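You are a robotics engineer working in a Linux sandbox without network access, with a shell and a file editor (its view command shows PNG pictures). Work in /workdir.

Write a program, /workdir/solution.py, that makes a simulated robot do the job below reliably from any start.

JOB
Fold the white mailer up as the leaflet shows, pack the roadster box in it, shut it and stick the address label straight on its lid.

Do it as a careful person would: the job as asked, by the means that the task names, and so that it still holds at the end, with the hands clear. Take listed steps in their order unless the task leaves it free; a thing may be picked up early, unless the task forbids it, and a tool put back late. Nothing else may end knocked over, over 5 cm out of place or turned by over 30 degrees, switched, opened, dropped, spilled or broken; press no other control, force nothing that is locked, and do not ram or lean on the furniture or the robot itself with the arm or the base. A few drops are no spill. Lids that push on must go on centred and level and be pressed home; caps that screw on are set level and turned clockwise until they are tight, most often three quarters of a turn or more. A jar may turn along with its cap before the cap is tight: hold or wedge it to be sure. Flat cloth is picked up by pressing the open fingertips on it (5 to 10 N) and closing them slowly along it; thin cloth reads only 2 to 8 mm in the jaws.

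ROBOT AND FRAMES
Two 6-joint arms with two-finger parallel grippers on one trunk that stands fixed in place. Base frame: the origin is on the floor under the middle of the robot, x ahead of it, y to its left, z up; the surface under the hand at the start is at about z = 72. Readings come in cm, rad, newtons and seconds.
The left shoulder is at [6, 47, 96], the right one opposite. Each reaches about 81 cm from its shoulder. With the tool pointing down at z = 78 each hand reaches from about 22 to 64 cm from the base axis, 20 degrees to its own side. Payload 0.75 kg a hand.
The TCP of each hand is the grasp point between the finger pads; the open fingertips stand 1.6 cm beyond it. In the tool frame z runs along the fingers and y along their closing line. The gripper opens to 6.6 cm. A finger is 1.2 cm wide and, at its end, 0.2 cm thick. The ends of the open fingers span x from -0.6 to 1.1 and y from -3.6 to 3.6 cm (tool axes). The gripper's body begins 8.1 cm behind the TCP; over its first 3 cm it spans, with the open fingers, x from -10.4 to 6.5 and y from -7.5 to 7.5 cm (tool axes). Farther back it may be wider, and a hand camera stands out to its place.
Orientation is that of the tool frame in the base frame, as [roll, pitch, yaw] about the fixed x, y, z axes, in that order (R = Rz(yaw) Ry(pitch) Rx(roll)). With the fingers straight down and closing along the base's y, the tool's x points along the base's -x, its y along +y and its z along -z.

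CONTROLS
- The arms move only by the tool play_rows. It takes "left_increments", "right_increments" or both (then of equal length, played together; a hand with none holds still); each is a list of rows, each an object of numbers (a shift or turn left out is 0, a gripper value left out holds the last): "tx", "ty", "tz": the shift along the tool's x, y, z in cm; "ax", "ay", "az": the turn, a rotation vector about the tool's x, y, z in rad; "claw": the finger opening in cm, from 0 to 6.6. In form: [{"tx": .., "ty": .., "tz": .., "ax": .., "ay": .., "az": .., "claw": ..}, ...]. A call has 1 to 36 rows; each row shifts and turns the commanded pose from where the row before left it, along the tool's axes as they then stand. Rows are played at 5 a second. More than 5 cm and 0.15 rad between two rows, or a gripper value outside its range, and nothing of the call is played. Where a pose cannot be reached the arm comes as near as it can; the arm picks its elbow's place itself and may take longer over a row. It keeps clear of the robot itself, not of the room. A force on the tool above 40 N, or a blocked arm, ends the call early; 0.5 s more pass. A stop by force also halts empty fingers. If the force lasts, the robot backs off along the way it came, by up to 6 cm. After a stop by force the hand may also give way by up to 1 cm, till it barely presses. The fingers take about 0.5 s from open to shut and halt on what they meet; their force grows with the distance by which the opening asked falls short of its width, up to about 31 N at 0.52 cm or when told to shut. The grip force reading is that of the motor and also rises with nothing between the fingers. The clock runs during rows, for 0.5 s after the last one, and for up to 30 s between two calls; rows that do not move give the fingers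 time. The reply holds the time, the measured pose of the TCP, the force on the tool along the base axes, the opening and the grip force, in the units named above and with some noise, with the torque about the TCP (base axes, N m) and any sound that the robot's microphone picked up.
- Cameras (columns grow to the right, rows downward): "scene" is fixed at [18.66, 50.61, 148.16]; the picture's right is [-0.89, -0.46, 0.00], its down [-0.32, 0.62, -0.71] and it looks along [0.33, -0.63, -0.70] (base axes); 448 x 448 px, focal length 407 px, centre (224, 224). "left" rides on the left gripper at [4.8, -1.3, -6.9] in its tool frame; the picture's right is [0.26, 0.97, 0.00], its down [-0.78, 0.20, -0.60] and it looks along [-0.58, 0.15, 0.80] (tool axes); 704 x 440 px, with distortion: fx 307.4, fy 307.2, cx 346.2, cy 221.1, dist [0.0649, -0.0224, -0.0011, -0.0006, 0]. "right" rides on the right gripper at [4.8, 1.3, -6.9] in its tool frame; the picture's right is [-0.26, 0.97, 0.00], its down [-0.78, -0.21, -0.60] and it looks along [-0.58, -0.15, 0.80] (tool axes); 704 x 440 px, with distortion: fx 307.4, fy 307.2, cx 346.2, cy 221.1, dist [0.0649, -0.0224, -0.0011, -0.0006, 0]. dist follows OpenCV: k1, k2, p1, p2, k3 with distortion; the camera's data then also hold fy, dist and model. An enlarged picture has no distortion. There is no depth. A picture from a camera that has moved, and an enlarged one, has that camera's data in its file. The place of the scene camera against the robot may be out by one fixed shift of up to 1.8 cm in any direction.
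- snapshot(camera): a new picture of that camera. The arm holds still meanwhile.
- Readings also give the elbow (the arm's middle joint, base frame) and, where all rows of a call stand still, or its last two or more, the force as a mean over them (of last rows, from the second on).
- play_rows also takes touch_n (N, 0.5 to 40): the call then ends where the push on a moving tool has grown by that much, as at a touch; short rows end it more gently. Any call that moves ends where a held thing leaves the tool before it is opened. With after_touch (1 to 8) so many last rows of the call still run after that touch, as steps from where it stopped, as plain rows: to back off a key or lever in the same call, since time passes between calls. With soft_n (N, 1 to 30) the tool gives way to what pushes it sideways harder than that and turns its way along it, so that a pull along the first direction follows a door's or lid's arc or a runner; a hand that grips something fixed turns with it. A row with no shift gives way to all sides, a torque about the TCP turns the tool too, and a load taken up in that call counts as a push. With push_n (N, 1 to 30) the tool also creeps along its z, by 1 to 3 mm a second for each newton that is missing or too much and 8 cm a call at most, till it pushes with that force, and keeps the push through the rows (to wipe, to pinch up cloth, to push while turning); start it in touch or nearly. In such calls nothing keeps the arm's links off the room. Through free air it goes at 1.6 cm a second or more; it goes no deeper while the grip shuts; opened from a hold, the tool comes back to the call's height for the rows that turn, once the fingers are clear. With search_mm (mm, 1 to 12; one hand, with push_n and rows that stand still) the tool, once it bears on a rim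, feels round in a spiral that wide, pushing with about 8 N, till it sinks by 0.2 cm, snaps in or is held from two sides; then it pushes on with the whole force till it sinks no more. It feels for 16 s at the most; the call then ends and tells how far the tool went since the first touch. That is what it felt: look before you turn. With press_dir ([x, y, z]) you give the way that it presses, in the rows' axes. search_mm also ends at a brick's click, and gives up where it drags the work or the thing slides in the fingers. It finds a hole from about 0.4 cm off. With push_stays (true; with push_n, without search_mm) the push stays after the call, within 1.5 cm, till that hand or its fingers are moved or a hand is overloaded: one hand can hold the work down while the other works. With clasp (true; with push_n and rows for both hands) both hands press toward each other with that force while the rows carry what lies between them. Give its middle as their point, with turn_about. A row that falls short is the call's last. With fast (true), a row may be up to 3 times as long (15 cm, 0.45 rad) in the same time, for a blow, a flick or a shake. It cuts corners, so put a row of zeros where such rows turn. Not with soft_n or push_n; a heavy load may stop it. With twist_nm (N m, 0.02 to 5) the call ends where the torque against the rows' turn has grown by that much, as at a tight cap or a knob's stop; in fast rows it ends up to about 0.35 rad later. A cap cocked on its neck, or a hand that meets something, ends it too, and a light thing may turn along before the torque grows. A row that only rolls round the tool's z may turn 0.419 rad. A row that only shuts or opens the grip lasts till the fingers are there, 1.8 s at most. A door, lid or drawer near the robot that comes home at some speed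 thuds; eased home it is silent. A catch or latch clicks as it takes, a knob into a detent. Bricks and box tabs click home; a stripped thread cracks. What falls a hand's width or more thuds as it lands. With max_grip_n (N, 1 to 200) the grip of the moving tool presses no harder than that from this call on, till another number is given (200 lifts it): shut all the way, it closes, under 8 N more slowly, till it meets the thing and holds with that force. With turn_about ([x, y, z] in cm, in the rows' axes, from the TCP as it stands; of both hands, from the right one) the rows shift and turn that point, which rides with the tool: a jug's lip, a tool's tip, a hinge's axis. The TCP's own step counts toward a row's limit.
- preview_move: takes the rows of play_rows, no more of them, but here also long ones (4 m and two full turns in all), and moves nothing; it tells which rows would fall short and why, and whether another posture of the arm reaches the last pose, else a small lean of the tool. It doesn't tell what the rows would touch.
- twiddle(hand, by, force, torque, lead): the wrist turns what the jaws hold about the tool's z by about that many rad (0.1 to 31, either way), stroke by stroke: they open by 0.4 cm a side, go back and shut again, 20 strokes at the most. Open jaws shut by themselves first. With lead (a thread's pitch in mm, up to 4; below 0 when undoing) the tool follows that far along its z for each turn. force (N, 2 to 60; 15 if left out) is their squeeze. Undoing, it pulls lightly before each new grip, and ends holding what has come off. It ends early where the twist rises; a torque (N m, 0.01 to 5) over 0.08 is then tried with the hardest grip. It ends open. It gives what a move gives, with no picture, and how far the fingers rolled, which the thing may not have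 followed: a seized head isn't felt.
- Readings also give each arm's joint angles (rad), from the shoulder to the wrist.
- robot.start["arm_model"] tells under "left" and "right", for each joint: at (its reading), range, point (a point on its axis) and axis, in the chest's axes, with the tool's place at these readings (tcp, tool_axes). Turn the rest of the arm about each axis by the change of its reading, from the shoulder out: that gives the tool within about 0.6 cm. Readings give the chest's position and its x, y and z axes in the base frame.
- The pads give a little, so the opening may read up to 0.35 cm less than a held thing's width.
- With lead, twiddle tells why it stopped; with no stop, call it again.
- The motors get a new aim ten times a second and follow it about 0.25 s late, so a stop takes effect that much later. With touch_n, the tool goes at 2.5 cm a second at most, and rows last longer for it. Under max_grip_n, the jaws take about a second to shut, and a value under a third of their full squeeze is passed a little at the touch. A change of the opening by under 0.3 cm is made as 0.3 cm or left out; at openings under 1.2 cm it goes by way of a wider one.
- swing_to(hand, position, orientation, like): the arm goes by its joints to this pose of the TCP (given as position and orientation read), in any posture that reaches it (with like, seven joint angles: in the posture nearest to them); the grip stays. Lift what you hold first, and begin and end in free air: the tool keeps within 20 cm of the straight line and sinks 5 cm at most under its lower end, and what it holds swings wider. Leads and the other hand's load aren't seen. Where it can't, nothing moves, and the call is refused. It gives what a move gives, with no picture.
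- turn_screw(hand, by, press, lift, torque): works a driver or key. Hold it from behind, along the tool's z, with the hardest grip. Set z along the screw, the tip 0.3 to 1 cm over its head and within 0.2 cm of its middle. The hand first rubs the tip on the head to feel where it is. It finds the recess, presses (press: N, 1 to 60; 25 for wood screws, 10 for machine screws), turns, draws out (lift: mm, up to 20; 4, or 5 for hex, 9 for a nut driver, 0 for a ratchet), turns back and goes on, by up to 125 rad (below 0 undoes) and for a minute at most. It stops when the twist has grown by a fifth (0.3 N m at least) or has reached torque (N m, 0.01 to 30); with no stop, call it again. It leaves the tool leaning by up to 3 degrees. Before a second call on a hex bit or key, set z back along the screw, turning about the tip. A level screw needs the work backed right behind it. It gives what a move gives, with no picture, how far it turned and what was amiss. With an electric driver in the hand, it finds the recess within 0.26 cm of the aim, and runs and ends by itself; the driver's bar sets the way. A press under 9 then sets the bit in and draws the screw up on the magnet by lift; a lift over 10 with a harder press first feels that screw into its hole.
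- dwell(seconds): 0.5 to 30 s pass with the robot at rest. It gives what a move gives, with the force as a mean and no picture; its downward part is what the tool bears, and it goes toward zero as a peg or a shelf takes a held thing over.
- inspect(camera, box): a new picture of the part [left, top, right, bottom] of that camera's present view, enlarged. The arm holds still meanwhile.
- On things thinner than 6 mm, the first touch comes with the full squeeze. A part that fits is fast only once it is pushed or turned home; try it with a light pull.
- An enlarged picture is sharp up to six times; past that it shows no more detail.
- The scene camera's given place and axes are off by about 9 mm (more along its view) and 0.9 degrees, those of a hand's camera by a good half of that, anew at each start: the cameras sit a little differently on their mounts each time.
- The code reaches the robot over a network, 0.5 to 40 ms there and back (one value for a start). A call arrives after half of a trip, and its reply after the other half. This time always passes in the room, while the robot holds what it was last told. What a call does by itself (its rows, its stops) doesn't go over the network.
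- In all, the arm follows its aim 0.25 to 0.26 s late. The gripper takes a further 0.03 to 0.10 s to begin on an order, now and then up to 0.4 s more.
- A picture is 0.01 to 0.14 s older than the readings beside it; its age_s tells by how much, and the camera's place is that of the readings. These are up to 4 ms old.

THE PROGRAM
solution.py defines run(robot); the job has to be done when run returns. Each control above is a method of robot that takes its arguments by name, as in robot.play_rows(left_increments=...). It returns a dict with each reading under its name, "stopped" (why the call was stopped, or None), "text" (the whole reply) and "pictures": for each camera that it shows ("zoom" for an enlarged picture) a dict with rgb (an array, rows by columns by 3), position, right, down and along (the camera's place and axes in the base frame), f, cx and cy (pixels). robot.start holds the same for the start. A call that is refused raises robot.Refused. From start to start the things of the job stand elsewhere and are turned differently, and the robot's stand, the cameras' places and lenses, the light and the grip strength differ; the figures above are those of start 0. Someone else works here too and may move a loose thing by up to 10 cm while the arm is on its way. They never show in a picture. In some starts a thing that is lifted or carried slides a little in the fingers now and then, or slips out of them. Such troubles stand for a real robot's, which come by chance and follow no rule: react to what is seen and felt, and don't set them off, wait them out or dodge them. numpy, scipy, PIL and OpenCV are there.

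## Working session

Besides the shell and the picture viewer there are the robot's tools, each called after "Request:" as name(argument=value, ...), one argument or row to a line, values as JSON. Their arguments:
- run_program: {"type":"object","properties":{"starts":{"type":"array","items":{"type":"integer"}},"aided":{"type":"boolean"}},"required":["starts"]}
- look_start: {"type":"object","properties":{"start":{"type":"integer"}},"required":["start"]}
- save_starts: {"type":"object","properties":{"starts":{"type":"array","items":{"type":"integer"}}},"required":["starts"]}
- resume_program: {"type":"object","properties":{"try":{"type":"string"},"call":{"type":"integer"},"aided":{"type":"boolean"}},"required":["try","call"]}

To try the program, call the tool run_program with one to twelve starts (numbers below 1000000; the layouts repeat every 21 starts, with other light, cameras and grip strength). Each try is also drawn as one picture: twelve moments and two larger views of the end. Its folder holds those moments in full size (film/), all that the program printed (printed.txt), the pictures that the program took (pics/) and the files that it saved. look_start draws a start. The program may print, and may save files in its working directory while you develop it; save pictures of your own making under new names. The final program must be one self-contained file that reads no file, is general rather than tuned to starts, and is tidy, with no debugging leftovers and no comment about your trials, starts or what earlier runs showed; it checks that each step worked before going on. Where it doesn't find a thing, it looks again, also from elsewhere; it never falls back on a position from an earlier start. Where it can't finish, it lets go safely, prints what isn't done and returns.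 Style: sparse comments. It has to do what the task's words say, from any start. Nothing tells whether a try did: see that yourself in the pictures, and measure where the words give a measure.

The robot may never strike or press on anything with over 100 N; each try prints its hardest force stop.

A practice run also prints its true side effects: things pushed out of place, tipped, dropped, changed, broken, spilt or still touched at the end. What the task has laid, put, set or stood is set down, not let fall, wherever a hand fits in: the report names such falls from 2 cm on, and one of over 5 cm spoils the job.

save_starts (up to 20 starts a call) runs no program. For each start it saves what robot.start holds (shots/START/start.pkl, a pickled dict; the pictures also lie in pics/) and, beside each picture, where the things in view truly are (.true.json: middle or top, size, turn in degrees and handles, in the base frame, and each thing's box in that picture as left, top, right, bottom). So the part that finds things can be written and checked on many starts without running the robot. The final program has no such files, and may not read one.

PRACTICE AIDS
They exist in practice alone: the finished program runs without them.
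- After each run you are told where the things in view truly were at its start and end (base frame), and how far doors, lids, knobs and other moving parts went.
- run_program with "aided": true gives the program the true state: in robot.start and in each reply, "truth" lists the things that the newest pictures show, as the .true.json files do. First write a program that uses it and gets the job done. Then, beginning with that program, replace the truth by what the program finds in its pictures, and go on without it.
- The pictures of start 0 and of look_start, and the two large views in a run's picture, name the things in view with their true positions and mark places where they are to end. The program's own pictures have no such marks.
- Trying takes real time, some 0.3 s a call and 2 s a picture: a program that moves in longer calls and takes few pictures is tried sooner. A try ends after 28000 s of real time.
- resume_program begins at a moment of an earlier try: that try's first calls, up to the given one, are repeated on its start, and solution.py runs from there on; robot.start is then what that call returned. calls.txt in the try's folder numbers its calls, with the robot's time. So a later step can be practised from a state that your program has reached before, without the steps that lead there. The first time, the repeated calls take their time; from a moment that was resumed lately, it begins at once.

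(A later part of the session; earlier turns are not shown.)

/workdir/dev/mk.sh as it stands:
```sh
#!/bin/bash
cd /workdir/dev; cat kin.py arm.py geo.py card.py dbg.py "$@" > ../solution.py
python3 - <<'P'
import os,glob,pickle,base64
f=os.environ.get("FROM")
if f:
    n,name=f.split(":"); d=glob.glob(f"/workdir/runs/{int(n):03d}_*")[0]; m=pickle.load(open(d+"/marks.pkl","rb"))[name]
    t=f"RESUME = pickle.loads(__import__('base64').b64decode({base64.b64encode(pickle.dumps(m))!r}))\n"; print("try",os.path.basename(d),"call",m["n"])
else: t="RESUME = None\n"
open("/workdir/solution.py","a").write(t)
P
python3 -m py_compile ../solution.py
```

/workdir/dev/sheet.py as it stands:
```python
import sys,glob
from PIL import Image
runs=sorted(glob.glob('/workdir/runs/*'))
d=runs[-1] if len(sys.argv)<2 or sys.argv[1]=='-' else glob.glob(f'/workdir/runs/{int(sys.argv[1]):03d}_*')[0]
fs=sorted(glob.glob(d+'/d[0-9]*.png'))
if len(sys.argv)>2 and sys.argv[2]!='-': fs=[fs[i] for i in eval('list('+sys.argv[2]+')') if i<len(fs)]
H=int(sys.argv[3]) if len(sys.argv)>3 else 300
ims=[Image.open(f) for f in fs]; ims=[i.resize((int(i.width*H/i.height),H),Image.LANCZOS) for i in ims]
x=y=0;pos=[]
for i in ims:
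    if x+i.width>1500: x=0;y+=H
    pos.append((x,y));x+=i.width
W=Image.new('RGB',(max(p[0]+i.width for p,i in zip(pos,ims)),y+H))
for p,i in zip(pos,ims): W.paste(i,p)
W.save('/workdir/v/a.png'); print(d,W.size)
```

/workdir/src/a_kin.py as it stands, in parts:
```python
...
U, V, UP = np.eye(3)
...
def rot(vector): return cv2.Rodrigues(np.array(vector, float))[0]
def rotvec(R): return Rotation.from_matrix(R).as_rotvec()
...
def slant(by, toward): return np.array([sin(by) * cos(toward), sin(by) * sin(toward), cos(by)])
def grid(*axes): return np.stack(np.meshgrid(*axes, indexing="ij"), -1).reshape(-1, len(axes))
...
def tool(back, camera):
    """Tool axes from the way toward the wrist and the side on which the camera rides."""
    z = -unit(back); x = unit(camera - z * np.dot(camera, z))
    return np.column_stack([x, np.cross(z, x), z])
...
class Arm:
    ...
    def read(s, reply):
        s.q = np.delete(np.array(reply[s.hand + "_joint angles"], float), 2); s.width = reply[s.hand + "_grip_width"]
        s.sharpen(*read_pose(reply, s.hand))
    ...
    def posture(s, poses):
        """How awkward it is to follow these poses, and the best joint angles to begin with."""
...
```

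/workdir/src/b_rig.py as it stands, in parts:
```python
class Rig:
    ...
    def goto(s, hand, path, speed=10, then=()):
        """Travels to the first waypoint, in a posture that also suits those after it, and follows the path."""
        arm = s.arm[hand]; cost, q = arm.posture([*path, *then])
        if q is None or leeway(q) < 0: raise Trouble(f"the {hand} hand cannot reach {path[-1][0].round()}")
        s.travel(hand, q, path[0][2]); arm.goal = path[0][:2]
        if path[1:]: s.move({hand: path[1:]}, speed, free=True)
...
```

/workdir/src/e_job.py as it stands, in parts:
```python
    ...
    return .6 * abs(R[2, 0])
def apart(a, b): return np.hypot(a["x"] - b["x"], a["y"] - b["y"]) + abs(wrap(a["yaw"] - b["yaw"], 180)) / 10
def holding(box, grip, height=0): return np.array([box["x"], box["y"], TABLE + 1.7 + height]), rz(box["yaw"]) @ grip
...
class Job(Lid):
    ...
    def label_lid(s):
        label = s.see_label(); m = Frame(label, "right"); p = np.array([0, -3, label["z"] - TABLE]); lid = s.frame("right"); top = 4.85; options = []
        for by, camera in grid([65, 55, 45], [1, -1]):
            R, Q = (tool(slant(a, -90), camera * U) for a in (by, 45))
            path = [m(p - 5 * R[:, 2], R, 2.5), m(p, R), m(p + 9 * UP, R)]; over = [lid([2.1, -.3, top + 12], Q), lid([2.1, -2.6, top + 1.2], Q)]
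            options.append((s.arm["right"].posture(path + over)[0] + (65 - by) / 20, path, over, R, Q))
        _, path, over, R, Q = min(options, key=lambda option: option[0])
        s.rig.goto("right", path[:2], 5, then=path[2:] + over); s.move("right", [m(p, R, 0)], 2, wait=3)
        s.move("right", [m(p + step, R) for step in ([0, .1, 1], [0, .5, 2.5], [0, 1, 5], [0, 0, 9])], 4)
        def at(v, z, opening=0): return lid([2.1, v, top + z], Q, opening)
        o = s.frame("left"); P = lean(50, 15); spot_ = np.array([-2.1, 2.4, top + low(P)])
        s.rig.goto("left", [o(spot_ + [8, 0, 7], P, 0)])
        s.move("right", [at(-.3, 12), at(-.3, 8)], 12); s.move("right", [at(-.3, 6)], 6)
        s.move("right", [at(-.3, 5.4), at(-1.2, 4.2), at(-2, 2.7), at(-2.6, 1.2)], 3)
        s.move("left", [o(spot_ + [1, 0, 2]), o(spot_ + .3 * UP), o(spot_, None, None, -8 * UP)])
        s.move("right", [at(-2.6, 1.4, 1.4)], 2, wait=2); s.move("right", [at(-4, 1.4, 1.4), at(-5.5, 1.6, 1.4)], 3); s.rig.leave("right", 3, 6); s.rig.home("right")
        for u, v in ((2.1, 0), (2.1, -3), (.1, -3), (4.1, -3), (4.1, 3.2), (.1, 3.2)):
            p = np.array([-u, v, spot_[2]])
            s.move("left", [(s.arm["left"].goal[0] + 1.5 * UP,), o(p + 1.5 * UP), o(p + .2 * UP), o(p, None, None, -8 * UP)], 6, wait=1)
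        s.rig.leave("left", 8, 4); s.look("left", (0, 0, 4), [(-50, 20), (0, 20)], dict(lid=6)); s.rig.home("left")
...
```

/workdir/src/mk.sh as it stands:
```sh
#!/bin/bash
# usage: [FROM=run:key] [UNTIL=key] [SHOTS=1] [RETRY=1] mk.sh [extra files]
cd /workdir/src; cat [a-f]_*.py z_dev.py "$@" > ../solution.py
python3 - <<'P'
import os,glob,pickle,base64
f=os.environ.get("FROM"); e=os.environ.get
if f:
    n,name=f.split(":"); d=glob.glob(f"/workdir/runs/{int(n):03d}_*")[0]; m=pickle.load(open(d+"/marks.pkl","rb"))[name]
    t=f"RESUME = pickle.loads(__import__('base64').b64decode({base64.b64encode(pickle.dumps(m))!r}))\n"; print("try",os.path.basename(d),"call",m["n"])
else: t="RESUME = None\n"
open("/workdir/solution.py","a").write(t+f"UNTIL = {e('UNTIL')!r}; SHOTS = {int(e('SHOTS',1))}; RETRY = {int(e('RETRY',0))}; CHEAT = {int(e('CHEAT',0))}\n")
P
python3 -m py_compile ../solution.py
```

```bash
cd /workdir/src; python3 - <<'P'
t=open('e_job.py').read()
old=t[t.index("        for by, camera in grid([65, 55, 45], [1, -1]):"):t.index("        s.rig.goto(\"right\", path[:2], 5, then=path[2:] + over)")]
new='''        for camera in (U, -U):
            R, Q = (tool(slant(a, -90), camera) for a in (65, 45))
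            path = [m(p - 5 * R[:, 2], R, 2.5), m(p, R)]; over = between([m(p + 9 * UP, R), lid([2.1, -.3, top + 12], Q), lid([2.1, -2.6, top + 1.2], Q), lid([2.1, -5.5, top + 1.6], Q)])
            options.append((s.arm["right"].posture(path + over)[0], path, over, R, Q))
        _, path, over, R, Q = min(options, key=lambda option: option[0])
'''
t=t.replace(old,new).replace('s.rig.goto("right", path[:2], 5, then=path[2:] + over)','s.rig.goto("right", path, 5, then=over)')
t=t.replace("def apart(a, b):","def between(path): return [(p0 + (p1 - p0) * k, R0 @ rot(rotvec(R0.T @ R1) * k)) for (p0, R0, *_), (p1, R1, *_) in zip(path, path[1:]) for k in np.linspace(0, 1, 8)]\ndef apart(a, b):")
open('e_job.py','w').write(t)
P
./mk.sh; time FAST=1 python3 dry1.py 8
```

```text
survey: calls 16 pics 6 t 28 {}
clear_box: calls 19 pics 7 t 33 {}
lay_out: calls 78 pics 21 t 126 {}
front_wall: calls 112 pics 23 t 185 {}
back_wall: calls 170 pics 25 t 300 {'arms': (0.8, 'pry_ear'), 'l:swingcard': (2.4, 'back_wall')}
left_side: calls 248 pics 31 t 430 {'r:bodyz': (0.5, 'sweep'), 'r:card': (0.8, 'sweep'), 'l:bodyz': (0.9, 'sweep'), 'l:card': (0.9, 'sweep'), 'l:swingcard': (2.1, 'roll')}
right_side: calls 324 pics 37 t 556 {'arms': (1.2, 'roll'), 'r:bodyz': (0.9, 'sweep'), 'r:card': (0.2, 'sweep')}
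pack: calls 343 pics 41 t 584 {'l:card': (0.9, 'pack')}
left_wing: calls 375 pics 43 t 628 {}
right_wing: calls 406 pics 45 t 674 {'l:stand': (0.4, 'right_wing')}
shut: calls 438 pics 49 t 722 {'l:swingcard': (1.7, 'shut'), 'r:swingcard': (2.3, 'shut')}
label_lid: calls 479 pics 54 t 791 {'r:stand': (-0.8, 'label_lid'), 'arms': (2.4, 'label_lid'), 'r:feeder': (1.3, 'label_lid'), 'l:card': (1.0, 'label_lid')}

real	0m36.332s
user	0m35.612s
sys	0m0.958s
```

```bash
cd /workdir/src; CHEAT=1 ./mk.sh
```

```text
(no output)
```

Request:
run_program(
  starts=[8],
  aided=true,
)

```text
start 8: the program ran to its end; ended at 177 s after 118 calls; force stops 0; side effects: none; picture: runs/102_start8/film.png
truly, at the start (base frame, cm): white mailer middle [37.9, -1.5, 72.1], turned -85.0 degrees; roadster box middle [53.6, 31.9, 73.7], turned 41.0 degrees; white mailer inside top [38.3, -1.5, 72.3], turned -85.0 degrees; address label middle [52.9, -34.6, 79.5], turned -79.0 degrees; white mailer left outer wall middle [36.9, 9.7, 72.1], turned to -0.0 degrees (shut 90.0, open 0.0); white mailer left wall top middle [36.6, 12.4, 72.1], turned to 0.0 degrees (shut 90.0, open 0.0); white mailer left front ear middle [29.4, 8.5, 72.1], turned to -0.0 degrees (shut 90.0, open 0.0); white mailer left inner wall middle [36.4, 15.1, 72.1], turned to 0.0 degrees (shut 90.0, open 0.0); white mailer left back ear middle [44.4, 9.9, 72.1], turned to 0.0 degrees (shut 90.0, open 0.0); white mailer right front ear middle [31.3, -12.9, 72.1], turned to -0.0 degrees (shut 90.0, open 0.0); white mailer front wall middle [30.3, -2.2, 72.1], turned to 0.0 degrees (shut 90.0, open 0.0); white mailer right outer wall middle [38.9, -12.7, 72.1], turned to -0.0 degrees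 (shut 90.0, open 0.0); white mailer right wall top middle [39.1, -15.4, 72.1], turned to 0.0 degrees (shut 90.0, open 0.0); white mailer right inner wall middle [39.4, -18.1, 72.1], turned to 0.0 degrees (shut 90.0, open 0.0); white mailer back wall middle [45.5, -0.8, 72.1], turned to -0.0 degrees (shut 90.0, open 0.0); white mailer left lid wing middle [52.2, 9.2, 72.1], turned to 0.0 degrees (shut 90.0, open 0.0)
truly, at the end (base frame, cm): white mailer middle [34.6, -2.3, 72.1], turned -84.0 degrees; roadster box middle [53.6, 31.9, 73.7], turned 41.0 degrees; white mailer inside top [35.0, -2.3, 72.3], turned -84.0 degrees; address label middle [52.9, -34.6, 79.5], turned -79.0 degrees; white mailer left outer wall middle [33.4, 8.8, 72.2], turned to 0.2 degrees (shut 90.0, open 0.0); white mailer left back ear middle [40.9, 9.2, 72.2], turned to 0.0 degrees (shut 90.0, open 0.0); white mailer left wall top middle [33.1, 11.6, 72.2], turned to -0.0 degrees (shut 90.0, open 0.0); white mailer left front ear middle [26.1, 6.6, 74.0], turned to 54.8 degrees (shut 90.0, open 0.0); white mailer left inner wall middle [32.8, 14.2, 72.2], turned to -0.0 degrees (shut 90.0, open 0.0); white mailer back wall middle [42.2, -1.5, 72.2], turned to 0.0 degrees (shut 90.0, open 0.0); white mailer left lid wing middle [48.8, 8.7, 72.2], turned to 0.1 degrees (shut 90.0, open 0.0); white mailer front wall middle [27.0, -3.2, 72.2], turned to 0.1 degrees (shut 90.0, open 0.0); white mailer lid middle [49.7, -0.7, 72.2], turned to -0.0 degrees (shut 90.0, open 0.0); white mailer right back ear middle [43.3, -12.2, 72.2], turned to 0.0 degrees (shut 90.0, open 0.0); white mailer right outer wall middle [35.8, -13.5, 72.2], turned to 0.2 degrees (shut 90.0, open 0.0); white mailer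 tuck flap middle [56.7, 0.1, 72.2], turned to -0.0 degrees (shut 90.0, open 0.0)
truly, parts that move: white mailer left outer wall turns from 90 (shut) to 0 (open) degrees: -0 at the start, -0 to 0.2 on the way, 0.2 at the end; white mailer left wall top turns from 90 (shut) to 0 (open) degrees: 0 at the start, 0 to 0 on the way, -0 at the end; white mailer left front ear turns from 90 (shut) to 0 (open) degrees: -0 at the start, -0 to 63.5 on the way, 54.8 at the end; white mailer left inner wall turns from 90 (shut) to 0 (open) degrees: 0 at the start, 0 to 0 on the way, -0 at the end; white mailer left back ear turns from 90 (shut) to 0 (open) degrees: 0 at the start, 0 to 0 on the way, 0 at the end; white mailer right front ear turns from 90 (shut) to 0 (open) degrees: -0 at the start, -0 to -0 on the way, 0 at the end; white mailer front wall turns from 90 (shut) to 0 (open) degrees: 0 at the start, 0 to 1 on the way, 0.1 at the end; white mailer right outer wall turns from 90 (shut) to 0 (open) degrees: -0 at the start, -0 to 0.2 on the way, 0.2 at the end
```

```bash
cd /workdir; cat runs/102*/log.txt; python3 dev/sheet.py 102 - 350
```

```text
== survey @0 sim 0 real 0 cpu 1
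  calibrate [1.  0.8 1.1 0.7 0.5 0.4] off [-0.11  0.12] yaw -0.6 0.3s
== clear_box @16 sim 28 real 26 cpu 5
== lay_out @19 sim 34 real 30 cpu 6
  [29] drag: x=34.9 y=-1.6 yaw=-84
  calibrate [2.4 1.7 1.1 1.2 1.2 1.5 1.3 1.9 2.6 0.5 1.4 0.8 1.7 1.6 2.1 1.5 1.  2.3 1.  2.5] off [-0.12  0.12] yaw -0.5 0.8s
== front_wall @79 sim 117 real 102 cpu 11
  [96] pry_ear -1: LFE=17
  [106] lever_wall -1 150: LFE=55
  fit [112, 114] r2.4 share 0.40 1.0s x=34.5-0.10 y=-2.2-0.12 yaw=-84-0.1 F=0+34 LFE=55-56
STOPPED     (job.attempt if RETRY else lambda step: step(job))(step)
    ~~~~~~~~~~~~~~~~~~~~~~~~~~~~~~~~~~~~~~~~~~~~~~~~~~^^^^^^
  File "solution.py", line 1024, in <lambda>
    (job.attempt if RETRY else lambda step: step(job))(step)
                                            ~~~~^^^^^
  File "solution.py", line 748, in front_wall
    if s.state["front"] < 75: raise Trouble("the front wall does not stand")
                              ^^^^^^^^^^^^^^^^^^^^^^^^^^^^^^^^^^^^^^^^^^^^^^
<run_path>.Trouble: the front wall does not stand

     l tip [ 8.27  3.05 17.11] err [ 0.05 -0.16  0.04] w 6.61
     r tip [ 34.83 -12.32  22.94] err [ 0.1  -0.14 -0.06] w 3.81
  [116] stop: x=34.5 y=-2.2
/workdir/runs/102_start8 (1400, 350)
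```

View /workdir/v/a.png

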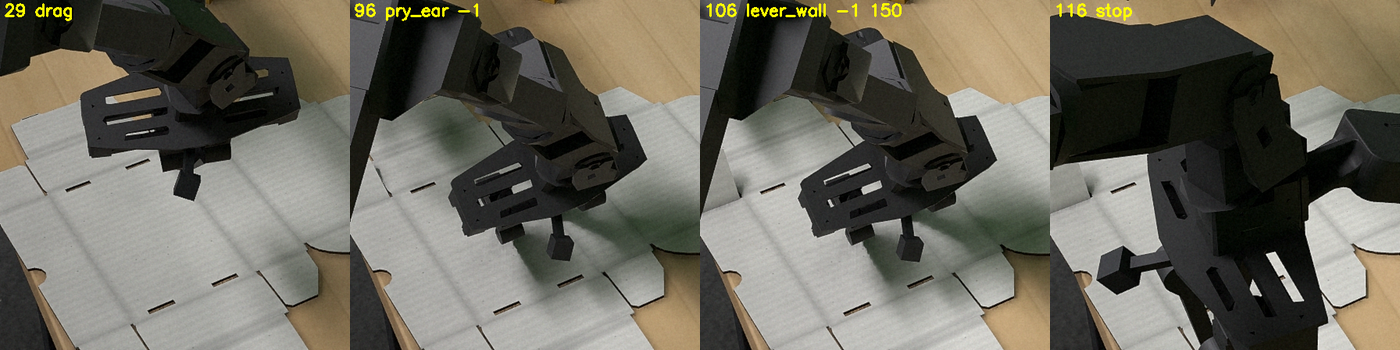

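```bash
cd /workdir/dev; wc -c ops*.py; cat ops0.py ops1.py
```

```text
  984 ops0.py
 5770 ops1.py
 4275 ops2.py
 3555 ops3.py
 4757 ops4.py
15819 ops5.py
 4265 ops6.py
39425 total
def home(g, *hands):
    for h in hands: g.goto(h, [(np.array([30, -32 * SIDE[h], 93.]), DOWN)])
def approach(g, m, p, R, w, back=4, up=4):
    h = m.h
    p = np.array(p, float); hi = p - R[:, 2] * back; hi2 = hi + UP * up
    g.goto(h, [m(hi2, R, w), m(hi, R), m(p, R)], 12)
def hover(g, m, u, v, by=35, az=0, w=6.6):
    R = lean(by, az); p = np.array([u, v, .28 + low(R)])
    approach(g, m, p + UP, R, w, 0, 6)
def press(g, h, force=23):
    g.sync(h); p = g.arm[h].goal[0] * [1, 1, 0] + UP * (72.28 + low(g.arm[h].goal[1]))
    g.move(**{h: [(p,), (p, None, None, -force * UP)]}, speed=4, free=False)
def unhold(g, h):
    a = g.arm[h]; p, R = a.pose()
    g.move(**{h: [(p + 3 * UP, R), (p + 11 * UP, R)]}, speed=20)
def leave(g, h, by=6, up=10):
    p, R = g.arm[h].goal
    g.move(**{h: [(p - R[:, 2] * by,), (p - R[:, 2] * by + up * UP,)]}, speed=15)
def wallpt(sv, u, r, a, off=0):
    return np.array([u, sv * (5.26 + r * C(a) + off * S(a)), .14 + r * S(a) - off * C(a)])
def about(axis, a): return rv(unit(axis) * np.radians(a))
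def turned(p, R, centre, axis, a):
    Q = about(axis, a); return Q @ (np.array(p, float) - centre) + centre, Q @ R
def shut(g, h, at, force=200):
    g.arm[h].claw = 0
    g.move(**{h: [at]}, speed=2, free=False, wait=3, max_grip_n=9)
    g.move(**{h: [at]}, free=False, wait=2, max_grip_n=force)
def pry(g, d, m, o, E, n, path, cam, tilt=8, G=6, w=5.5, speed=5, hold=None):
    h = m.h; E = np.array([*E, 0.]); arm = g.arm[h]
    R = tool(C(tilt) * UP + S(tilt) * n, cam)
    approach(g, m, tipat(E + n * .5 + UP * .9, R, w, n), R, w, 0); print(gap(g, h, [arm.goal]))
    if not g.touch(h, -UP, 2): print("no table")
    rep(g, m, n, f"land"); p = arm.goal[0]; out = m(n)[0] - m(ZERO)[0]
    (hold or press)(g, o.h, 20); d.at(o.h, "holder")
    F = -G * out
    g.jaws(h, w - 1.2, 2); rep(g, m, n, f"push")
    g.move(**{h: [(p, None, None, F - 2 * UP)]}, speed=3, free=False); rep(g, m, n, f"load")
    g.move(**{h: [(p + m(x)[0] - m(ZERO)[0], None, None, F + UP) for x in path]}, speed=speed, free=False); rep(g, m, n, f"lift")
def rod(g, d, m, o, sv, top, then=()):
    h = m.h; arm = g.arm[h]
    pry(g, d, m, o, (13.17, 6.9 * sv), U, [4.67 * np.array([C(a) - 1, 0, S(a)]) for a in (13, 26, 40)], -V)
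    d.shot('pried', at=m([10, 7 * sv, 0])[0], w=50)
    p = arm.goal[0]; out = m(U)[0] - m(ZERO)[0]
    arm.claw = 6.6; g.move(**{h: [(p + out + UP,), (p + 3 * out + 3 * UP,)]}, max_grip_n=200, free=False)
    R = tool([C(33), 0, S(33)], -V)
    def at(p, f=ZERO): return m(tipat(p, R, 6.6, -UP), R, 6.6, f)
    def arc(a, F=0, u=7.3):
        r = np.interp(a, [10, 35], [3.5, 3.9])
        return at(wallpt(sv, u, r, a, .14) + [0, sv * .6, 0], F * np.array([0, -sv * S(a), C(a)]))
    g.goto(h, [at([16, sv * 8.4, 4])], then=then); g.move(**{h: [at([14.3, sv * 8.5, .8])]}, speed=8)
    g.move(**{h: [at([13.3, sv * 8.6, .55]), at([11, sv * 9.3, .5])]}, speed=4); rep(g, m, -UP, "low")
    path = [at([9, sv * 9.3, .5]), arc(11, 4, 8.5), arc(16, 6, 7.8), arc(22, 7, 7)] + [arc(a, 7) for a in np.linspace(35, top, 4)]; print(gap(g, h, path))
    g.move(**{h: path}, speed=4, free=False); d.at(h); d.shot("rod", w=90)
    if then: return
    g.move(**{h: [arc(a) for a in np.linspace(top, top / 2 - 8, 4)[1:]]}, speed=6, free=False)
    leave(g, h, 7, 5)
def front(g, d, m, o, to):
    h = m.h; arm = g.arm[h]; hinge = np.array([8.5, -5.26, .14])
    R = tool(UP, -U); p = np.array([10.3, -5.26, 1.9])
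    def edge(a, w, z=None): return m([10.3, -5.3 - 4.5 * C(a) + w / 2, z or max(.8, 4.5 * S(a) - 2.3)], R, w)
    g.goto(h, [edge(0, 4.8, 7)])
    g.move(**{h: [edge(0, 4.8, .9)]}, speed=7)
    g.move(**{h: [edge(a, 4.8) for a in (35, 48, 60, 72)]}, speed=3, free=False); d.shot("arc", cam=h)
    shut(g, h, m(p, R, 0)); d.at(h); d.shot("pinched", cam=h)
    unhold(g, o.h); home(g, o.h); d.shot("free")
    def at(m, a): return m(*turned(p - UP * .5 * min(1, max(a, 0) / 20), R, hinge, -U, a), 0)
    g.move(**{h: [at(m, a) for a in (10, 20, 30, 40, 48)]}, speed=5, free=False); d.at(h); d.shot(f"over", at=m(hinge)[0], w=70)
    g.took(g.robot.dwell(seconds=25))
    g.move(**{h: [at(m, a) for a in (40, 25, 10, -5)]}, speed=7, free=False)
    g.move(**{h: [at(Side(to, m.sign), -5)]}, speed=5, free=False)
    arm.claw = 4; g.move(**{h: [arm.goal[:1]]}, free=False, wait=2); leave(g, h, 6, 3); d.shot("done", cam=h)
def back(g, d, m, o):
    h = m.h; arm = g.arm[h]; hinge = np.array([0, 5.26, .14])
    rod(g, d, m, o, 1, 64); d.shot("left", w=70, at=m([8, 7, 3])[0])
def back2(g, d, m, o):
    h = m.h; arm = g.arm[h]; hinge = np.array([0, 5.26, .14])
    R = tool([.35, -.25, 1], -U); n = np.array([0, -S(28), C(28)]); p = np.array([12.3, 6.3, .55])
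    g.goto(h, [m(p + 6 * n, R, 0)]); print(gap(g, h, [m(p, R, 0)]))
    g.move(**{h: [m(p + 2.5 * n), m(p), m(p, None, None, -4 * UP)]}, speed=5, free=False, wait=5); d.at(h); d.shot("press", w=70, at=m([8, 7, 3])[0])
    g.move(**{h: [m(p + 4 * n), m(p + 4 * n + [4, 0, 4])]}, speed=15); d.shot("flat", w=70, at=m([8, 7, 3])[0])
    def pose(a, lid=None, drift=0, off=0, w=6.6, u=6.5, F=0, tilt=30, raised=0):
        lid = a if lid is None else lid
        rad = np.array([0, C(lid), S(lid)]); nrm = np.array([0, -S(lid), C(lid)])
        R = tool(C(tilt) * (C(raised) * U + S(raised) * nrm) + S(tilt) * rad, -rad)
        return m(tipat(hinge + U * u - V * drift + 4.81 * np.array([0, C(a), S(a)]) + rad * 5.7 - nrm * (off + .14), R, w, -nrm), R, w, F * nrm - UP * np.interp(a, [90, 110], [0, 9]))
    over = [(75, 75, .4), (90, 90, 1.1), (105, 105, 2), (115, 115, 2.8), (125, 123, 3.3), (135, 128, 3.4), (141, 125, 3.4)]
    path = [pose(15, off=1.6, u=13.5, raised=33), pose(15, off=1.6, u=10, raised=33), pose(20, off=.5, u=7.5, raised=28), pose(35, u=6.5, raised=14, F=1), pose(50, F=2), pose(60, w=2.5, F=2)]
    g.goto(h, path[:1], then=path + [pose(*x) for x in over]); print(gap(g, h, path))
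    for x in path[1:]: g.move(**{h: [x]}, speed=7, free=False); d.at(h)
    d.shot("out", w=90)
    shut(g, h, pose(62, None, 0, -.14, 0)); d.at(h); d.shot("pinched", cam=h)
    if arm.width < .08: raise Stopped("missed")
    unhold(g, o.h); home(g, o.h); d.shot("free", w=90)
    for A in (over[:3], over[3:4], over[4:5], over[5:6], over[6:]):
        path = [pose(*a, -.14, 0) for a in A]; print(gap(g, h, path))
        g.move(**{h: path}, speed=6, free=False); d.at(h); d.shot(f"{A[-1]}", w=90)
    g.took(g.robot.dwell(seconds=25))
    for a in ((138, 100, 3.4), (135, 85, 3.4), (105, 70, 2.5), (82, 68, 2)): g.move(**{h: [pose(*a, -.14, 0)]}, speed=8, free=False); d.at(h); d.shot("back", w=90)
    arm.claw = 4; g.move(**{h: [arm.goal[:1]]}, free=False, wait=2); leave(g, h, 8, 3); d.shot("done", cam=h); home(g, h); d.shot("done", w=90)
```

```bash
cd /workdir/dev; cat ops2.py ops3.py
```

```text
def finger(R, w, side, depth=8):
    """Points along the edges of one finger (or both, for side None), from the middle between the tips."""
    ks = (-1, 1) if side is None else (np.sign(R[:, 1] @ side),)
    return np.array([[x * min(.6 + .33 * s, 2.7), k * (w / 2 + (min(.2 + .42 * s, 2.5) if t else .085 * s)), -s] for k in ks for s in np.arange(0, depth, .15) for x in (-1, 0, 1) for t in (0, 1)]) @ R.T
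def against(folds, name, u, v, R, w=0, side=None, depth=4):
    """Where the tool has to be for a finger to bear on a panel's outer face with its tip over (u, v)."""
    Q, t = placed(folds)[name]; tip = ZERO if side is None else -tipat(ZERO, R, w, side)
    P = (finger(R, w, side, depth) - tip) @ Q + [u, v, 0]; outline = np.array(PANELS[name][3], np.float32)
    on = [p[2] for p in P if cv2.pointPolygonTest(outline, (float(p[0]), float(p[1])), False) >= 0]
    return Q @ [u, v, -max(on, default=0)] + t - tip
def hold(g, d, m, to=None):
    h = m.h; R = tool([S(25), 0, C(25)], -U); p = np.array([3.2, -5.26, 1.8])
    def edge(a, w, z=None): return m([3.2 + ((z or 1.8) - 1.8) * .47, -5.4 - 4.74 * C(a) + w / 2, z or 1.8], R, w)
    g.goto(h, [edge(50, 5, 8)]); g.move(**{h: [edge(50, 5)]}, speed=8)
    g.move(**{h: [edge(a, 4) for a in (70, 84)]}, speed=3, free=False)
    shut(g, h, m(p, R, 0)); d.at(h)
    if to: g.move(**{h: [Side(to, m.sign)(p, R)]}, speed=5, free=False)
def bear(g, h, force=15):
    g.sync(h); p = g.arm[h].goal[0]
    g.move(**{h: [(p, None, None, -force * UP)]}, speed=4, free=False)
def ear(g, d, m, sv):
    h = m.h; name = "RBE" if sv > 0 else "RFE"; wall = "BW" if sv > 0 else "FW"; w = 5.5 if sv > 0 else 0
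    def at(e, a, rho=3, up=0):
        R = tool([np.interp(e, [10, 100], [.42, .1]), np.interp(e, [10, 100], [0, -.1]), 1] if sv > 0 else [.1, 0, 1], -U)
        return m(against({wall: a if sv > 0 else 90, name: e}, name, 8.5 + rho, sv * 7.5, R, w, V if w else None) - R[:, 2] * up, R, w)
    path = [at(-15, 74, 3.3), at(10, 82), at(35, 86), at(60, 88), at(80, 88), at(100, 88), at(120, 88), at(132, 88), at(144, 88)]
    g.goto(h, [at(-15, 74, 3.8, 6)], then=path); print(gap(g, h, path))
    g.move(**{h: path[:1]}, speed=10); g.move(**{h: path[1:]}, speed=6, free=False); d.at(h); d.shot("ear", w=70)
    g.took(g.robot.dwell(seconds=12))
    g.move(**{h: [at(125, 88, 3.3), at(100, 86, 3.7), at(65, 82, 4), at(62, 82, 4, 6)]}, speed=8, free=False); d.shot("rest", w=70)
def flap(a, top): return dict(ROW=a, RWT=min(top * .7, 60 + top / 6), RIW=top - min(top * .7, 60 + top / 6))
def pryflap(g, d, m, o):
    h = m.h; E = np.array([18.68, -.8, 0])
    pry(g, d, m, o, E[:2], U, [spot(flap(*x), "RIW", *E) - E for x in ((0, 13), (0, 26), (3, 38), (8, 46))], V, hold=bear)
    d.shot('pried', at=m([12, 0, 0])[0], w=50)
    p = g.arm[h].goal[0]; out = m(U)[0] - m(ZERO)[0]
    g.move(**{h: [(p + 2 * out + UP,), (p + 5 * out + 2 * UP,)]}, max_grip_n=200, free=False); d.shot("rest", at=m([12, 0, 0])[0], w=50)
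def roll(g, d, m):
    h = m.h; arm = g.arm[h]
    def tilt(by): return tool([S(by), -.1, C(by)], V)
    def edge(a, top, out=0):
        R = tilt(12); return m(spot(flap(a, top), "RIW", 18.68, 0, .1) + R[:, 2] * 1.1 + U * (.62 + out), R, 0)
    def at(a, top, by, w=0, rho=3.2):
        R = tilt(by)
        return m(against(flap(a, top), "RIW", 14.31 + rho, 0, R, w, -U if w else None, .4), R, w)
    up = [[edge(2, 18), edge(8, 30)], [edge(20, 40), edge(36, 48)], [at(55, 54, 12), at(72, 56, 12)]]
    over = [[at(84, 60, 10, 2), at(90, 68, 8, 4)], [at(92, 80, 4, 4.6), at(92, 95, 2, 4.6)], [at(92, 115, 2, 4.3), at(92, 135, 2, 3.5)], [at(91, 150, 2, 2.8), at(90, 165, 1, 1.9)]]
    g.goto(h, [m([21, 0, 3], tilt(12), 0)], then=sum(up + over, [])); print(gap(g, h, sum(up + over, [])))
    g.move(**{h: [m([20.3, 0, .3]), m([19.3, 0, .3])]}, speed=4, free=False); d.at(h); d.shot("under", at=m([12, 0, 0])[0], w=50)
    for x in up + over: g.move(**{h: x}, speed=5, free=False); d.at(h); d.shot("roll", at=m([8, 0, 3])[0], w=50)
    d.shot("roll", cam=h)
    shut(g, h, m([8.49, 0, 1.7], tilt(0), 0), 20); d.at(h); d.shot("shut", at=m([8, 0, 3])[0], w=50)
    arm.claw = 3; g.move(**{h: [arm.goal[:1]]}, free=False, wait=2, max_grip_n=200); leave(g, h, 6, 3); d.shot("done", cam=h); d.shot("done", w=70)
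def backpose(m, a, w, out=0, u=7.2, r=3.0, by=60):
    rad = np.array([0, C(a), S(a)]); R = tool(S(by) * U + C(by) * rad, -rad)
    return m(np.array([u, 5.26, .14]) + r * rad - R[:, 2] * out, R, w)
def holdback(g, d, m, a, to=None):
    h = m.h
    path = [backpose(m, a, 4, 9), backpose(m, a, 4)]
    g.goto(h, path, speed=8); print(gap(g, h, path)); d.shot("around", cam=h)
    shut(g, h, backpose(m, a, 0)); d.at(h)
    g.move(**{h: [backpose(m, 91, 0)]}, speed=4, free=False)
    if to: g.move(**{h: [backpose(Side(to, m.sign), 91, 0)]}, speed=5, free=False)
def earpose(m, sv, e, a=90, rho=3.3, back=0, r=1.7):
    name = "RBE" if sv > 0 else "RFE"; wall = "BW" if sv > 0 else "FW"
    R = lean(52, np.interp(e, [0, 130], [12, -15] if sv > 0 else [3, 0]))
    return m(against({wall: a, name: e}, name, 8.5 + rho, sv * (5.26 + r), R) - R[:, 2] * back, R, 0)
def ear(g, d, m, sv, a0=90, dwell=6):
    h = m.h; at = lambda e, a, *x: earpose(m, sv, e, max(a, a0), *x)
    path = [at(-15, 74, 3.5), at(10, 82), at(35, 84), at(60, 84), at(80, 84), at(100, 84), at(120, 84), at(132, 84), at(143, 84)]
    g.goto(h, [at(-15, 74, 3.8, 5)], then=path); print(gap(g, h, path))
    g.move(**{h: path[:1]}, speed=10)
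    g.move(**{h: path[1:]}, speed=6, free=False)
    d.at(h); d.shot("ear", w=70)
    g.took(g.robot.dwell(seconds=dwell))
    g.move(**{h: [at(125, 84), at(100, 84), at(65, 82), at(62, 82, 3.3, 5)]}, speed=8, free=False)
def crease(g, d, m):
    h = m.h; R = tool([.15, -.1, 1], -U)
    def at(a, F=ZERO): return m(against(dict(FW=a), "FW", 5, -9.2, R), R, 0, F)
    g.goto(h, [m([5, -8.5, 7], R, 0)]); g.move(**{h: [at(70)]})
    g.move(**{h: [at(a, 4 * np.array([0, S(a), C(a)])) for a in (90, 105, 120, 133)] + [at(147, np.array([0, 6, -22]))]}, speed=5, free=False, wait=3); d.at(h); d.shot("over", cam=h)
    g.move(**{h: [at(a) for a in (140, 125, 110, 90, 75)]}, speed=8, free=False); leave(g, h, 6, 0)
def sweep(g, d, m, o):
    h = m.h; R = lean(50, 0)
    def at(a, top, rho=3.2): return m(against(flap(a, top), "RIW", 14.31 + rho, 0, R), R, 0)
    path = [at(18, 28), at(30, 40), at(50, 40, 3), at(75, 36, 3), at(88, 40, 3), at(90, 60, 3), at(90, 85, 3)]
    g.goto(h, [m([23, 0, 4], R, 0)], then=path); print(gap(g, h, [m([19, 0, 1.3], R, 0)] + path))
    p, Q = g.arm[o.h].pose(); tipped = turned(p, Q, m([-8.83, 0, 0])[0], m(-V)[0] - m(ZERO)[0], 6.5 * m.sign)
    g.move(**{h: [m([21, 0, 1.3])], o.h: [tipped]}, speed=6, free=False)
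    g.move(**{h: [m([18, 0, 1.3])]}, speed=6, free=False)
    g.move(**{h: [at(9, 14)] * 2, o.h: [(p, Q), (p, Q, None, -20 * UP)]}, speed=5, free=False); d.at(h); d.at(o.h); d.shot("under", at=m([8, 0, 3])[0], w=60)
    for x in (path[:2], path[2:5], path[5:]): g.move(**{h: x}, speed=6, free=False); d.at(h); d.shot("sweep", at=m([8, 0, 3])[0], w=50)
    g.move(**{h: [at(80, 55, 3), at(55, 45, 3), at(35, 35, 3)]}, speed=12, free=False); leave(g, h, 4, 0); d.shot("rest", at=m([8, 0, 3])[0], w=50)
def roll(g, d, m, v=-.6):
    h = m.h; arm = g.arm[h]
    def tilt(by): return tool([S(by), -.12, C(by)], V)
    def at(a, top, by, w=5, rho=3.0):
        R = tilt(by)
        return m(against(flap(a, top), "RIW", 14.31 + rho, v, R, w, -U, 2), R, w)
    over = [[at(60, 50, 10), at(84, 60, 8), at(90, 72, 6), at(91, 95, 3)], [at(91, 115, 2, 4.4), at(91, 135, 1, 3.4)], [at(91, 150, 1, 2.7)], [at(90, 165, 0, 1.9)]]
    g.jaws(h, 5, 1, max_grip_n=200); g.goto(h, [at(25, 40, 10)], then=sum(over, [])); print(gap(g, h, sum(over, [])))
    g.move(**{h: sum(over, [])}, speed=5, free=False); d.at(h)
```

```bash
cd /workdir; grep -l "rod" runs/*/printed.txt runs/*/log.txt 2>/dev/null | tail -20; grep -n "rod(" dev/e*.py | head; cat runs/102*/calls.txt | sed -n 78,118p | cut -c1-200
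```

```text
runs/041_start8/log.txt
runs/042_start8/log.txt
runs/050_start8/log.txt
runs/051_start8/log.txt
dev/e6.py:6:        rod(g, d, Rr(), L(), -1, 88); d.shot("up", w=90)
78 115.0 s swing_to
79 117.0 s swing_to
80 119.8 s swing_to
81 120.7 s play_rows
82 121.6 s swing_to
83 122.8 s play_rows
84 124.3 s play_rows
85 126.0 s swing_to
86 126.7 s play_rows
87 127.7 s swing_to
88 128.6 s play_rows
89 130.2 s play_rows
90 131.0 s swing_to
91 133.0 s play_rows
92 134.1 s play_rows
93 135.2 s play_rows
94 136.9 s play_rows
95 138.5 s play_rows
96 138.5 s inspect
97 139.5 s swing_to
98 142.0 s swing_to
99 143.6 s swing_to
100 144.8 s play_rows
101 146.6 s play_rows
102 152.1 s play_rows
103 160.7 s dwell
104 162.8 s play_rows
105 164.4 s play_rows
106 164.4 s inspect
107 166.2 s play_rows
108 167.0 s swing_to
109 169.0 s swing_to
110 170.3 s swing_to
111 173.2 s swing_to
112 173.3 s snapshot
113 175.0 s swing_to
114 175.0 s snapshot
115 176.2 s snapshot
116 176.3 s inspect
117 176.3 s snapshot
118 176.5 s snapshot
```

```bash
cd /workdir; for r in 041 042 050 051; do echo "--- $r"; cut -c1-220 runs/${r}_*/log.txt | head -24; done; cat dev/e6.py
```

```text
--- 041
[0] start:  M=[37.9, -1.5, 72.1] -85.0 t0
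gap 3.6 body z 8.2 q4..6 [0.2 0.6 0.6] [0.2 0.6 0.6]
    land [13.61 -6.98  0.18] [ 1.2 -0.7  0.9] 4.48
    holder l tip [-0.07  0.2   0.58] err [ 0.02  0.15 -0.04] F [ 1.7 -0.2 17.7] w 6.58
    push [13.27 -7.02  0.2 ] [ 9.4 -5.5  4. ] 3.88
    lift [11.89 -7.01  3.64] [ 7.7 -4.1  1.9] 3.88
[1] pried: RFE=46 M=[37.9, -1.5, 72.1] -85.0 t0
    low [11.   -9.39  0.43] [ 2.  -2.4  2.5] 6.58
gap 4.3 body z 1.5 q4..6 [ 1.8  0.8 -1.3] [ 2.   0.9 -1. ]
     r tip [ 6.15 -6.03  5.75] err [ 0.65  0.51 -1.  ] F [ 5.7 -8.6 -5.3] w 6.61
[2] rod: FW=79 LOW=1 RFE=36 M=[38.2, -1.2, 72.1] -85.0 t0
[3] up: FW=38 LOW=1 RFE=19 M=[38.2, -1.2, 72.1] -85.0 t0
gap 3.9 body z 8.4 q4..6 [-0.   0.7  2.4] [-0.   0.7  2.4]
[4] over: FW=38 LOW=1 RFE=19 M=[38.2, -1.2, 72.1] -85.0 t0
STOPPED stopped in row 5 (left hand): the force on the tool passed its limit at 40 N (the readings are from after the stop); the commanded pose is now the measured one
     l tip [-0.01  0.24  0.62] err [-0.2   0.51 -0.  ] F [-1.6  1.   5.1] w 6.61
     r tip [10.51 -6.6   1.1 ] err [-0.06  0.76  0.2 ] F [-1.3  1.6  0.6] w 3.15
[5] stop: FW=44 LOW=1 RFE=13 M=[38.2, -1.2, 72.1] -85.0 t0
[6] stop: FW=44 LOW=1 RFE=13 M=[38.2, -1.3, 72.1] -85.0 t0
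[7] stop: FW=44 LOW=1 RFE=13 M=[38.2, -1.3, 72.1] -85.0 t0
--- 042
== rod @0
[0] start:  M=[37.9, -1.5, 72.1] -85.0 t0
[ 0.82  0.81  1.53  1.03  0.47 -1.42]
gap 3.6 body z 8.2 q4..6 [0.2 0.6 0.6] [0.2 0.6 0.6]
    land [13.8  -7.05  0.17] [ 2.  -1.1  2.1] 4.51
    holder l tip [0.07 0.11 0.59] err [-0.04  0.14 -0.04] F [-0.  -0.2 17.5] w 6.58
    push [13.3  -7.01  0.2 ] [ 9.6 -5.2  5.8] 3.67
    lift [11.97 -7.03  3.59] [ 7.5 -3.8  1.5] 3.67
[1] pried: RFE=45 M=[37.9, -1.5, 72.1] -85.0 t0
    low [11.05 -9.3   0.41] [ 2.5 -2.7  3. ] 6.54
gap 4.1 body z 1.5 q4..6 [ 1.8  0.8 -1.3] [ 2.   0.9 -1. ]
     r tip [ 6.14 -5.76  5.86] err [ 0.64  0.37 -0.94] F [  8.3 -11.   -2.3] w 6.61
[2] rod: FW=81 RFE=35 M=[38.4, -1.2, 72.1] -84.0 t0
[3] up: FW=39 RFE=19 M=[38.4, -1.2, 72.1] -84.0 t0
== pinch @23
gap 3.6 body z 8.4 q4..6 [-0.   0.7  2.4] [-0.   0.7  2.4]
[4] over: FW=39 RFE=19 M=[38.4, -1.2, 72.1] -84.0 t0
    outer [10.37 -9.22  0.76] [ 4.3 -4.2  1. ] 5.46
     l tip [0.04 0.06 0.58] err [-0.31  0.63 -0.05] F [-1.4  0.7 19.1] w 6.58
[5] arc: FW=39 RFE=19 M=[38.4, -1.2, 72.1] -84.0 t0
    outer [10.33 -8.88  0.76] [ 4.3 -4.2  1.8] 4.97
     l tip [0.05 0.07 0.58] err [-0.31  0.63 -0.04] F [-2.4  1.6 19.8] w 6.58
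[6] arc: FW=39 RFE=19 M=[38.4, -1.2, 72.1] -84.0 t0
    outer [10.35 -8.59  0.77] [ 3.6 -3.7  1.7] 4.55
--- 050
== lid @43
[ 0.89  0.84  1.41  0.77  0.6  -1.25]
gap 1.8 body z 8.3 q4..6 [0.1 0.6 0.7] [0.1 0.6 0.7]
    land [13.64  7.02  0.21] [ 1.6 -2.8  0.9] 5.49
    holder l tip [0.   1.35 0.5 ] err [-0.06  0.08 -0.08] F [ 0.2  2.5 20. ] w 6.58
    push [13.22  7.08  0.31] [ 3.9 -1.8  0.6] 4.34
    load [13.19  7.06  0.32] [7.7 1.  0.8] 4.41
    lift [11.13  6.78  4.25] [ 1.2 -1.2 -2.9] 4.3
[0] pried: FW=81 LOW=1 RBE=21 RFE=5 RLW=1 ROW=1 RWT=1 M=[33.3, -3.8, 72.1] -94.0 t0
    low [10.95  9.55  0.54] [ 2.4 -4.3  2.1] 6.58
gap 3.6 body z 1.5 q4..6 [-1.4 -0.8  2.1] [-1.4 -0.8  2.2]
     r tip [6.43 8.6  5.61] err [ 0.79  0.48 -0.41] F [ 5.5 10.6 -7.5] w 6.61
[1] rod: BW=45 FW=81 LOW=1 RBE=32 RFE=5 RLW=1 ROW=1 RWT=1 M=[33.4, -3.7, 72.1] -94.0 t0
gap 3.8 body z 2.9 q4..6 [-1.7 -1.2  1.3] [-1.7 -1.1  1.5]
     r tip [6.89 4.89 5.41] err [ 0.2  -0.04 -0.07] F [ 4.3 -1.2 -0.3] w 6.61
[2] out: BW=55 FW=81 LFE=-1 LOW=1 RBE=22 RFE=5 RLW=1 ROW=1 RWT=1 M=[33.4, -3.7, 72.1] -94.0 t0
     r tip [6.84 5.96 7.24] err [ 0.12 -0.52 -0.44] F [-2.9  5.3 -9. ] w 6.61
[3] out: BW=56 FW=81 LFE=-1 LOW=1 LID=1 RBE=22 RFE=5 RLW=1 ROW=1 RWT=1 M=[33.4, -3.7, 72.1] -94.0 t0
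     r tip [ 6.76  8.4  10.47] err [ 0.01 -0.08 -0.08] F [-0.1 -0.4 -4.7] w 6.61
[4] out: BW=52 FW=81 LOW=1 LID=5 RBE=22 RFE=5 RLW=1 ROW=1 M=[33.4, -3.7, 72.1] -94.0 t0
     r tip [ 6.78  8.58 10.22] err [0.02 0.1  0.1 ] F [-3.1  6.7 -2.8] w 2.55
[5] out: BW=60 FW=81 LOW=1 LID=7 RBE=22 RFE=5 RLW=1 ROW=1 M=[33.3, -3.7, 72.1] -94.0 t0
     r tip [6.83 9.98 9.8 ] err [0.07 0.39 0.14] F [ 1.6 -3.1  2.6] w 0.21
[6] pinched: BW=59 FW=81 LOW=1 LID=7 RBE=22 RFE=5 RLW=1 ROW=1 M=[33.3, -3.7, 72.1] -94.0 t0
--- 051
== lid @43
[ 0.89  0.84  1.41  0.77  0.6  -1.25]
gap 1.8 body z 8.3 q4..6 [0.1 0.6 0.7] [0.1 0.6 0.7]
    land [13.64  7.02  0.21] [ 1.6 -2.8  0.9] 5.49
    holder l tip [0.   1.35 0.5 ] err [-0.06  0.08 -0.08] F [ 0.2  2.5 20. ] w 6.58
    push [13.22  7.08  0.31] [ 3.9 -1.8  0.6] 4.34
    load [13.2   7.07  0.32] [7.7 1.  0.8] 4.41
    lift [11.05  6.65  4.25] [ 1.  -1.2 -3.1] 4.3
[0] pried: FW=81 LOW=1 RBE=20 RFE=5 RLW=1 ROW=1 RWT=1 M=[33.3, -3.8, 72.1] -94.0 t0
    low [10.9   9.51  0.56] [ 3.5 -3.   2.6] 6.58
gap 3.2 body z 1.5 q4..6 [ 1.8  0.8 -1. ] [ 1.8  0.8 -0.9]
     r tip [6.31 7.92 5.94] err [ 0.67  0.32 -0.41] F [ 5.6 10.  -6.6] w 6.61
[1] rod: BW=59 FW=81 LOW=1 RBE=29 RFE=5 RLW=1 ROW=1 RWT=1 M=[33.4, -3.7, 72.1] -94.0 t0
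[2] left: BW=24 FW=81 LOW=1 LID=-1 RBE=21 RFE=5 RLW=1 ROW=1 RWT=1 M=[33.4, -3.7, 72.1] -94.0 t0
== lid2 @68
gap 5.9 body z 5.4 q4..6 [0.5 0.1 1.8] [0.5 0.1 1.8]
     r tip [12.21  6.37  0.61] err [-0.09  0.07  0.06] F [ 7.5 -6.  11.8] w 0.0
[3] press: BW=8 FW=81 LOW=1 LID=-1 RBE=-1 RFE=5 RLW=1 ROW=1 RWT=1 M=[33.4, -3.7, 72.1] -94.0 t0
[4] flat: BW=17 FW=81 LOW=1 LID=-1 RBE=9 RFE=5 RLW=1 ROW=1 RWT=1 M=[33.4, -3.7, 72.1] -94.0 t0
gap 4.8 body z 3.4 q4..6 [-2.  -1.2  1.4] [-1.7 -1.1  2.2]
     r tip [ 8.26 15.43  5.85] err [ 1.89  1.55 -0.38] F [15.2 -1.9  2.5] w 6.61
[5] out: BW=16 FW=81 LFE=-1 LOW=1 LID=-3 RBE=9 RFE=5 RLW=-1 M=[33.8, -3.5, 72.1] -89.0 t0
     r tip [ 9.33 12.72  9.1 ] err [2.33 2.03 0.06] F [13.6 11.7 -1.9] w 6.61
[6] out: BW=31 FW=81 LFE=-1 LOW=1 LID=-2 RBE=9 RFE=5 RLW=9 M=[33.8, -3.3, 72.1] -87.0 t0
def go(g, d):
    L = lambda: Side(d.M(), -1); Rr = lambda: Side(d.M(), 1)
    def a():
        home(g, "left", "right"); d.shot("start")
        hover(g, L(), 0, 0, 35, 0, 6.6); print(g.arm["left"].q)
        rod(g, d, Rr(), L(), -1, 88); d.shot("up", w=90)
    def b():
        front(g, d, Rr(), L(), (rz(-95), np.array([33, -4, 72.]))); home(g, "right"); d.shot("front up")
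    def c():
        hover(g, L(), 0, 1.3, 30, 0, 6.6); print(g.arm["left"].q)
        back(g, d, Rr(), L())
    def slide():
        a = g.arm["left"]; p, R = a.goal
        g.move(left=[(p, R, None, -14 * UP), (p + [3, 5.5, 0], rz(4) @ R, None, -14 * UP), (p + [3, 5.5, 0], rz(4) @ R, None, -20 * UP)], speed=4, free=False); d.at("left"); d.shot("slid")
    stages(g, d, ("rod", a), ("pinch", b), ("lid", c), ("lid2", slide), ("lid3", lambda: back2(g, d, Rr(), L())), ("ears", lambda: 0))
```

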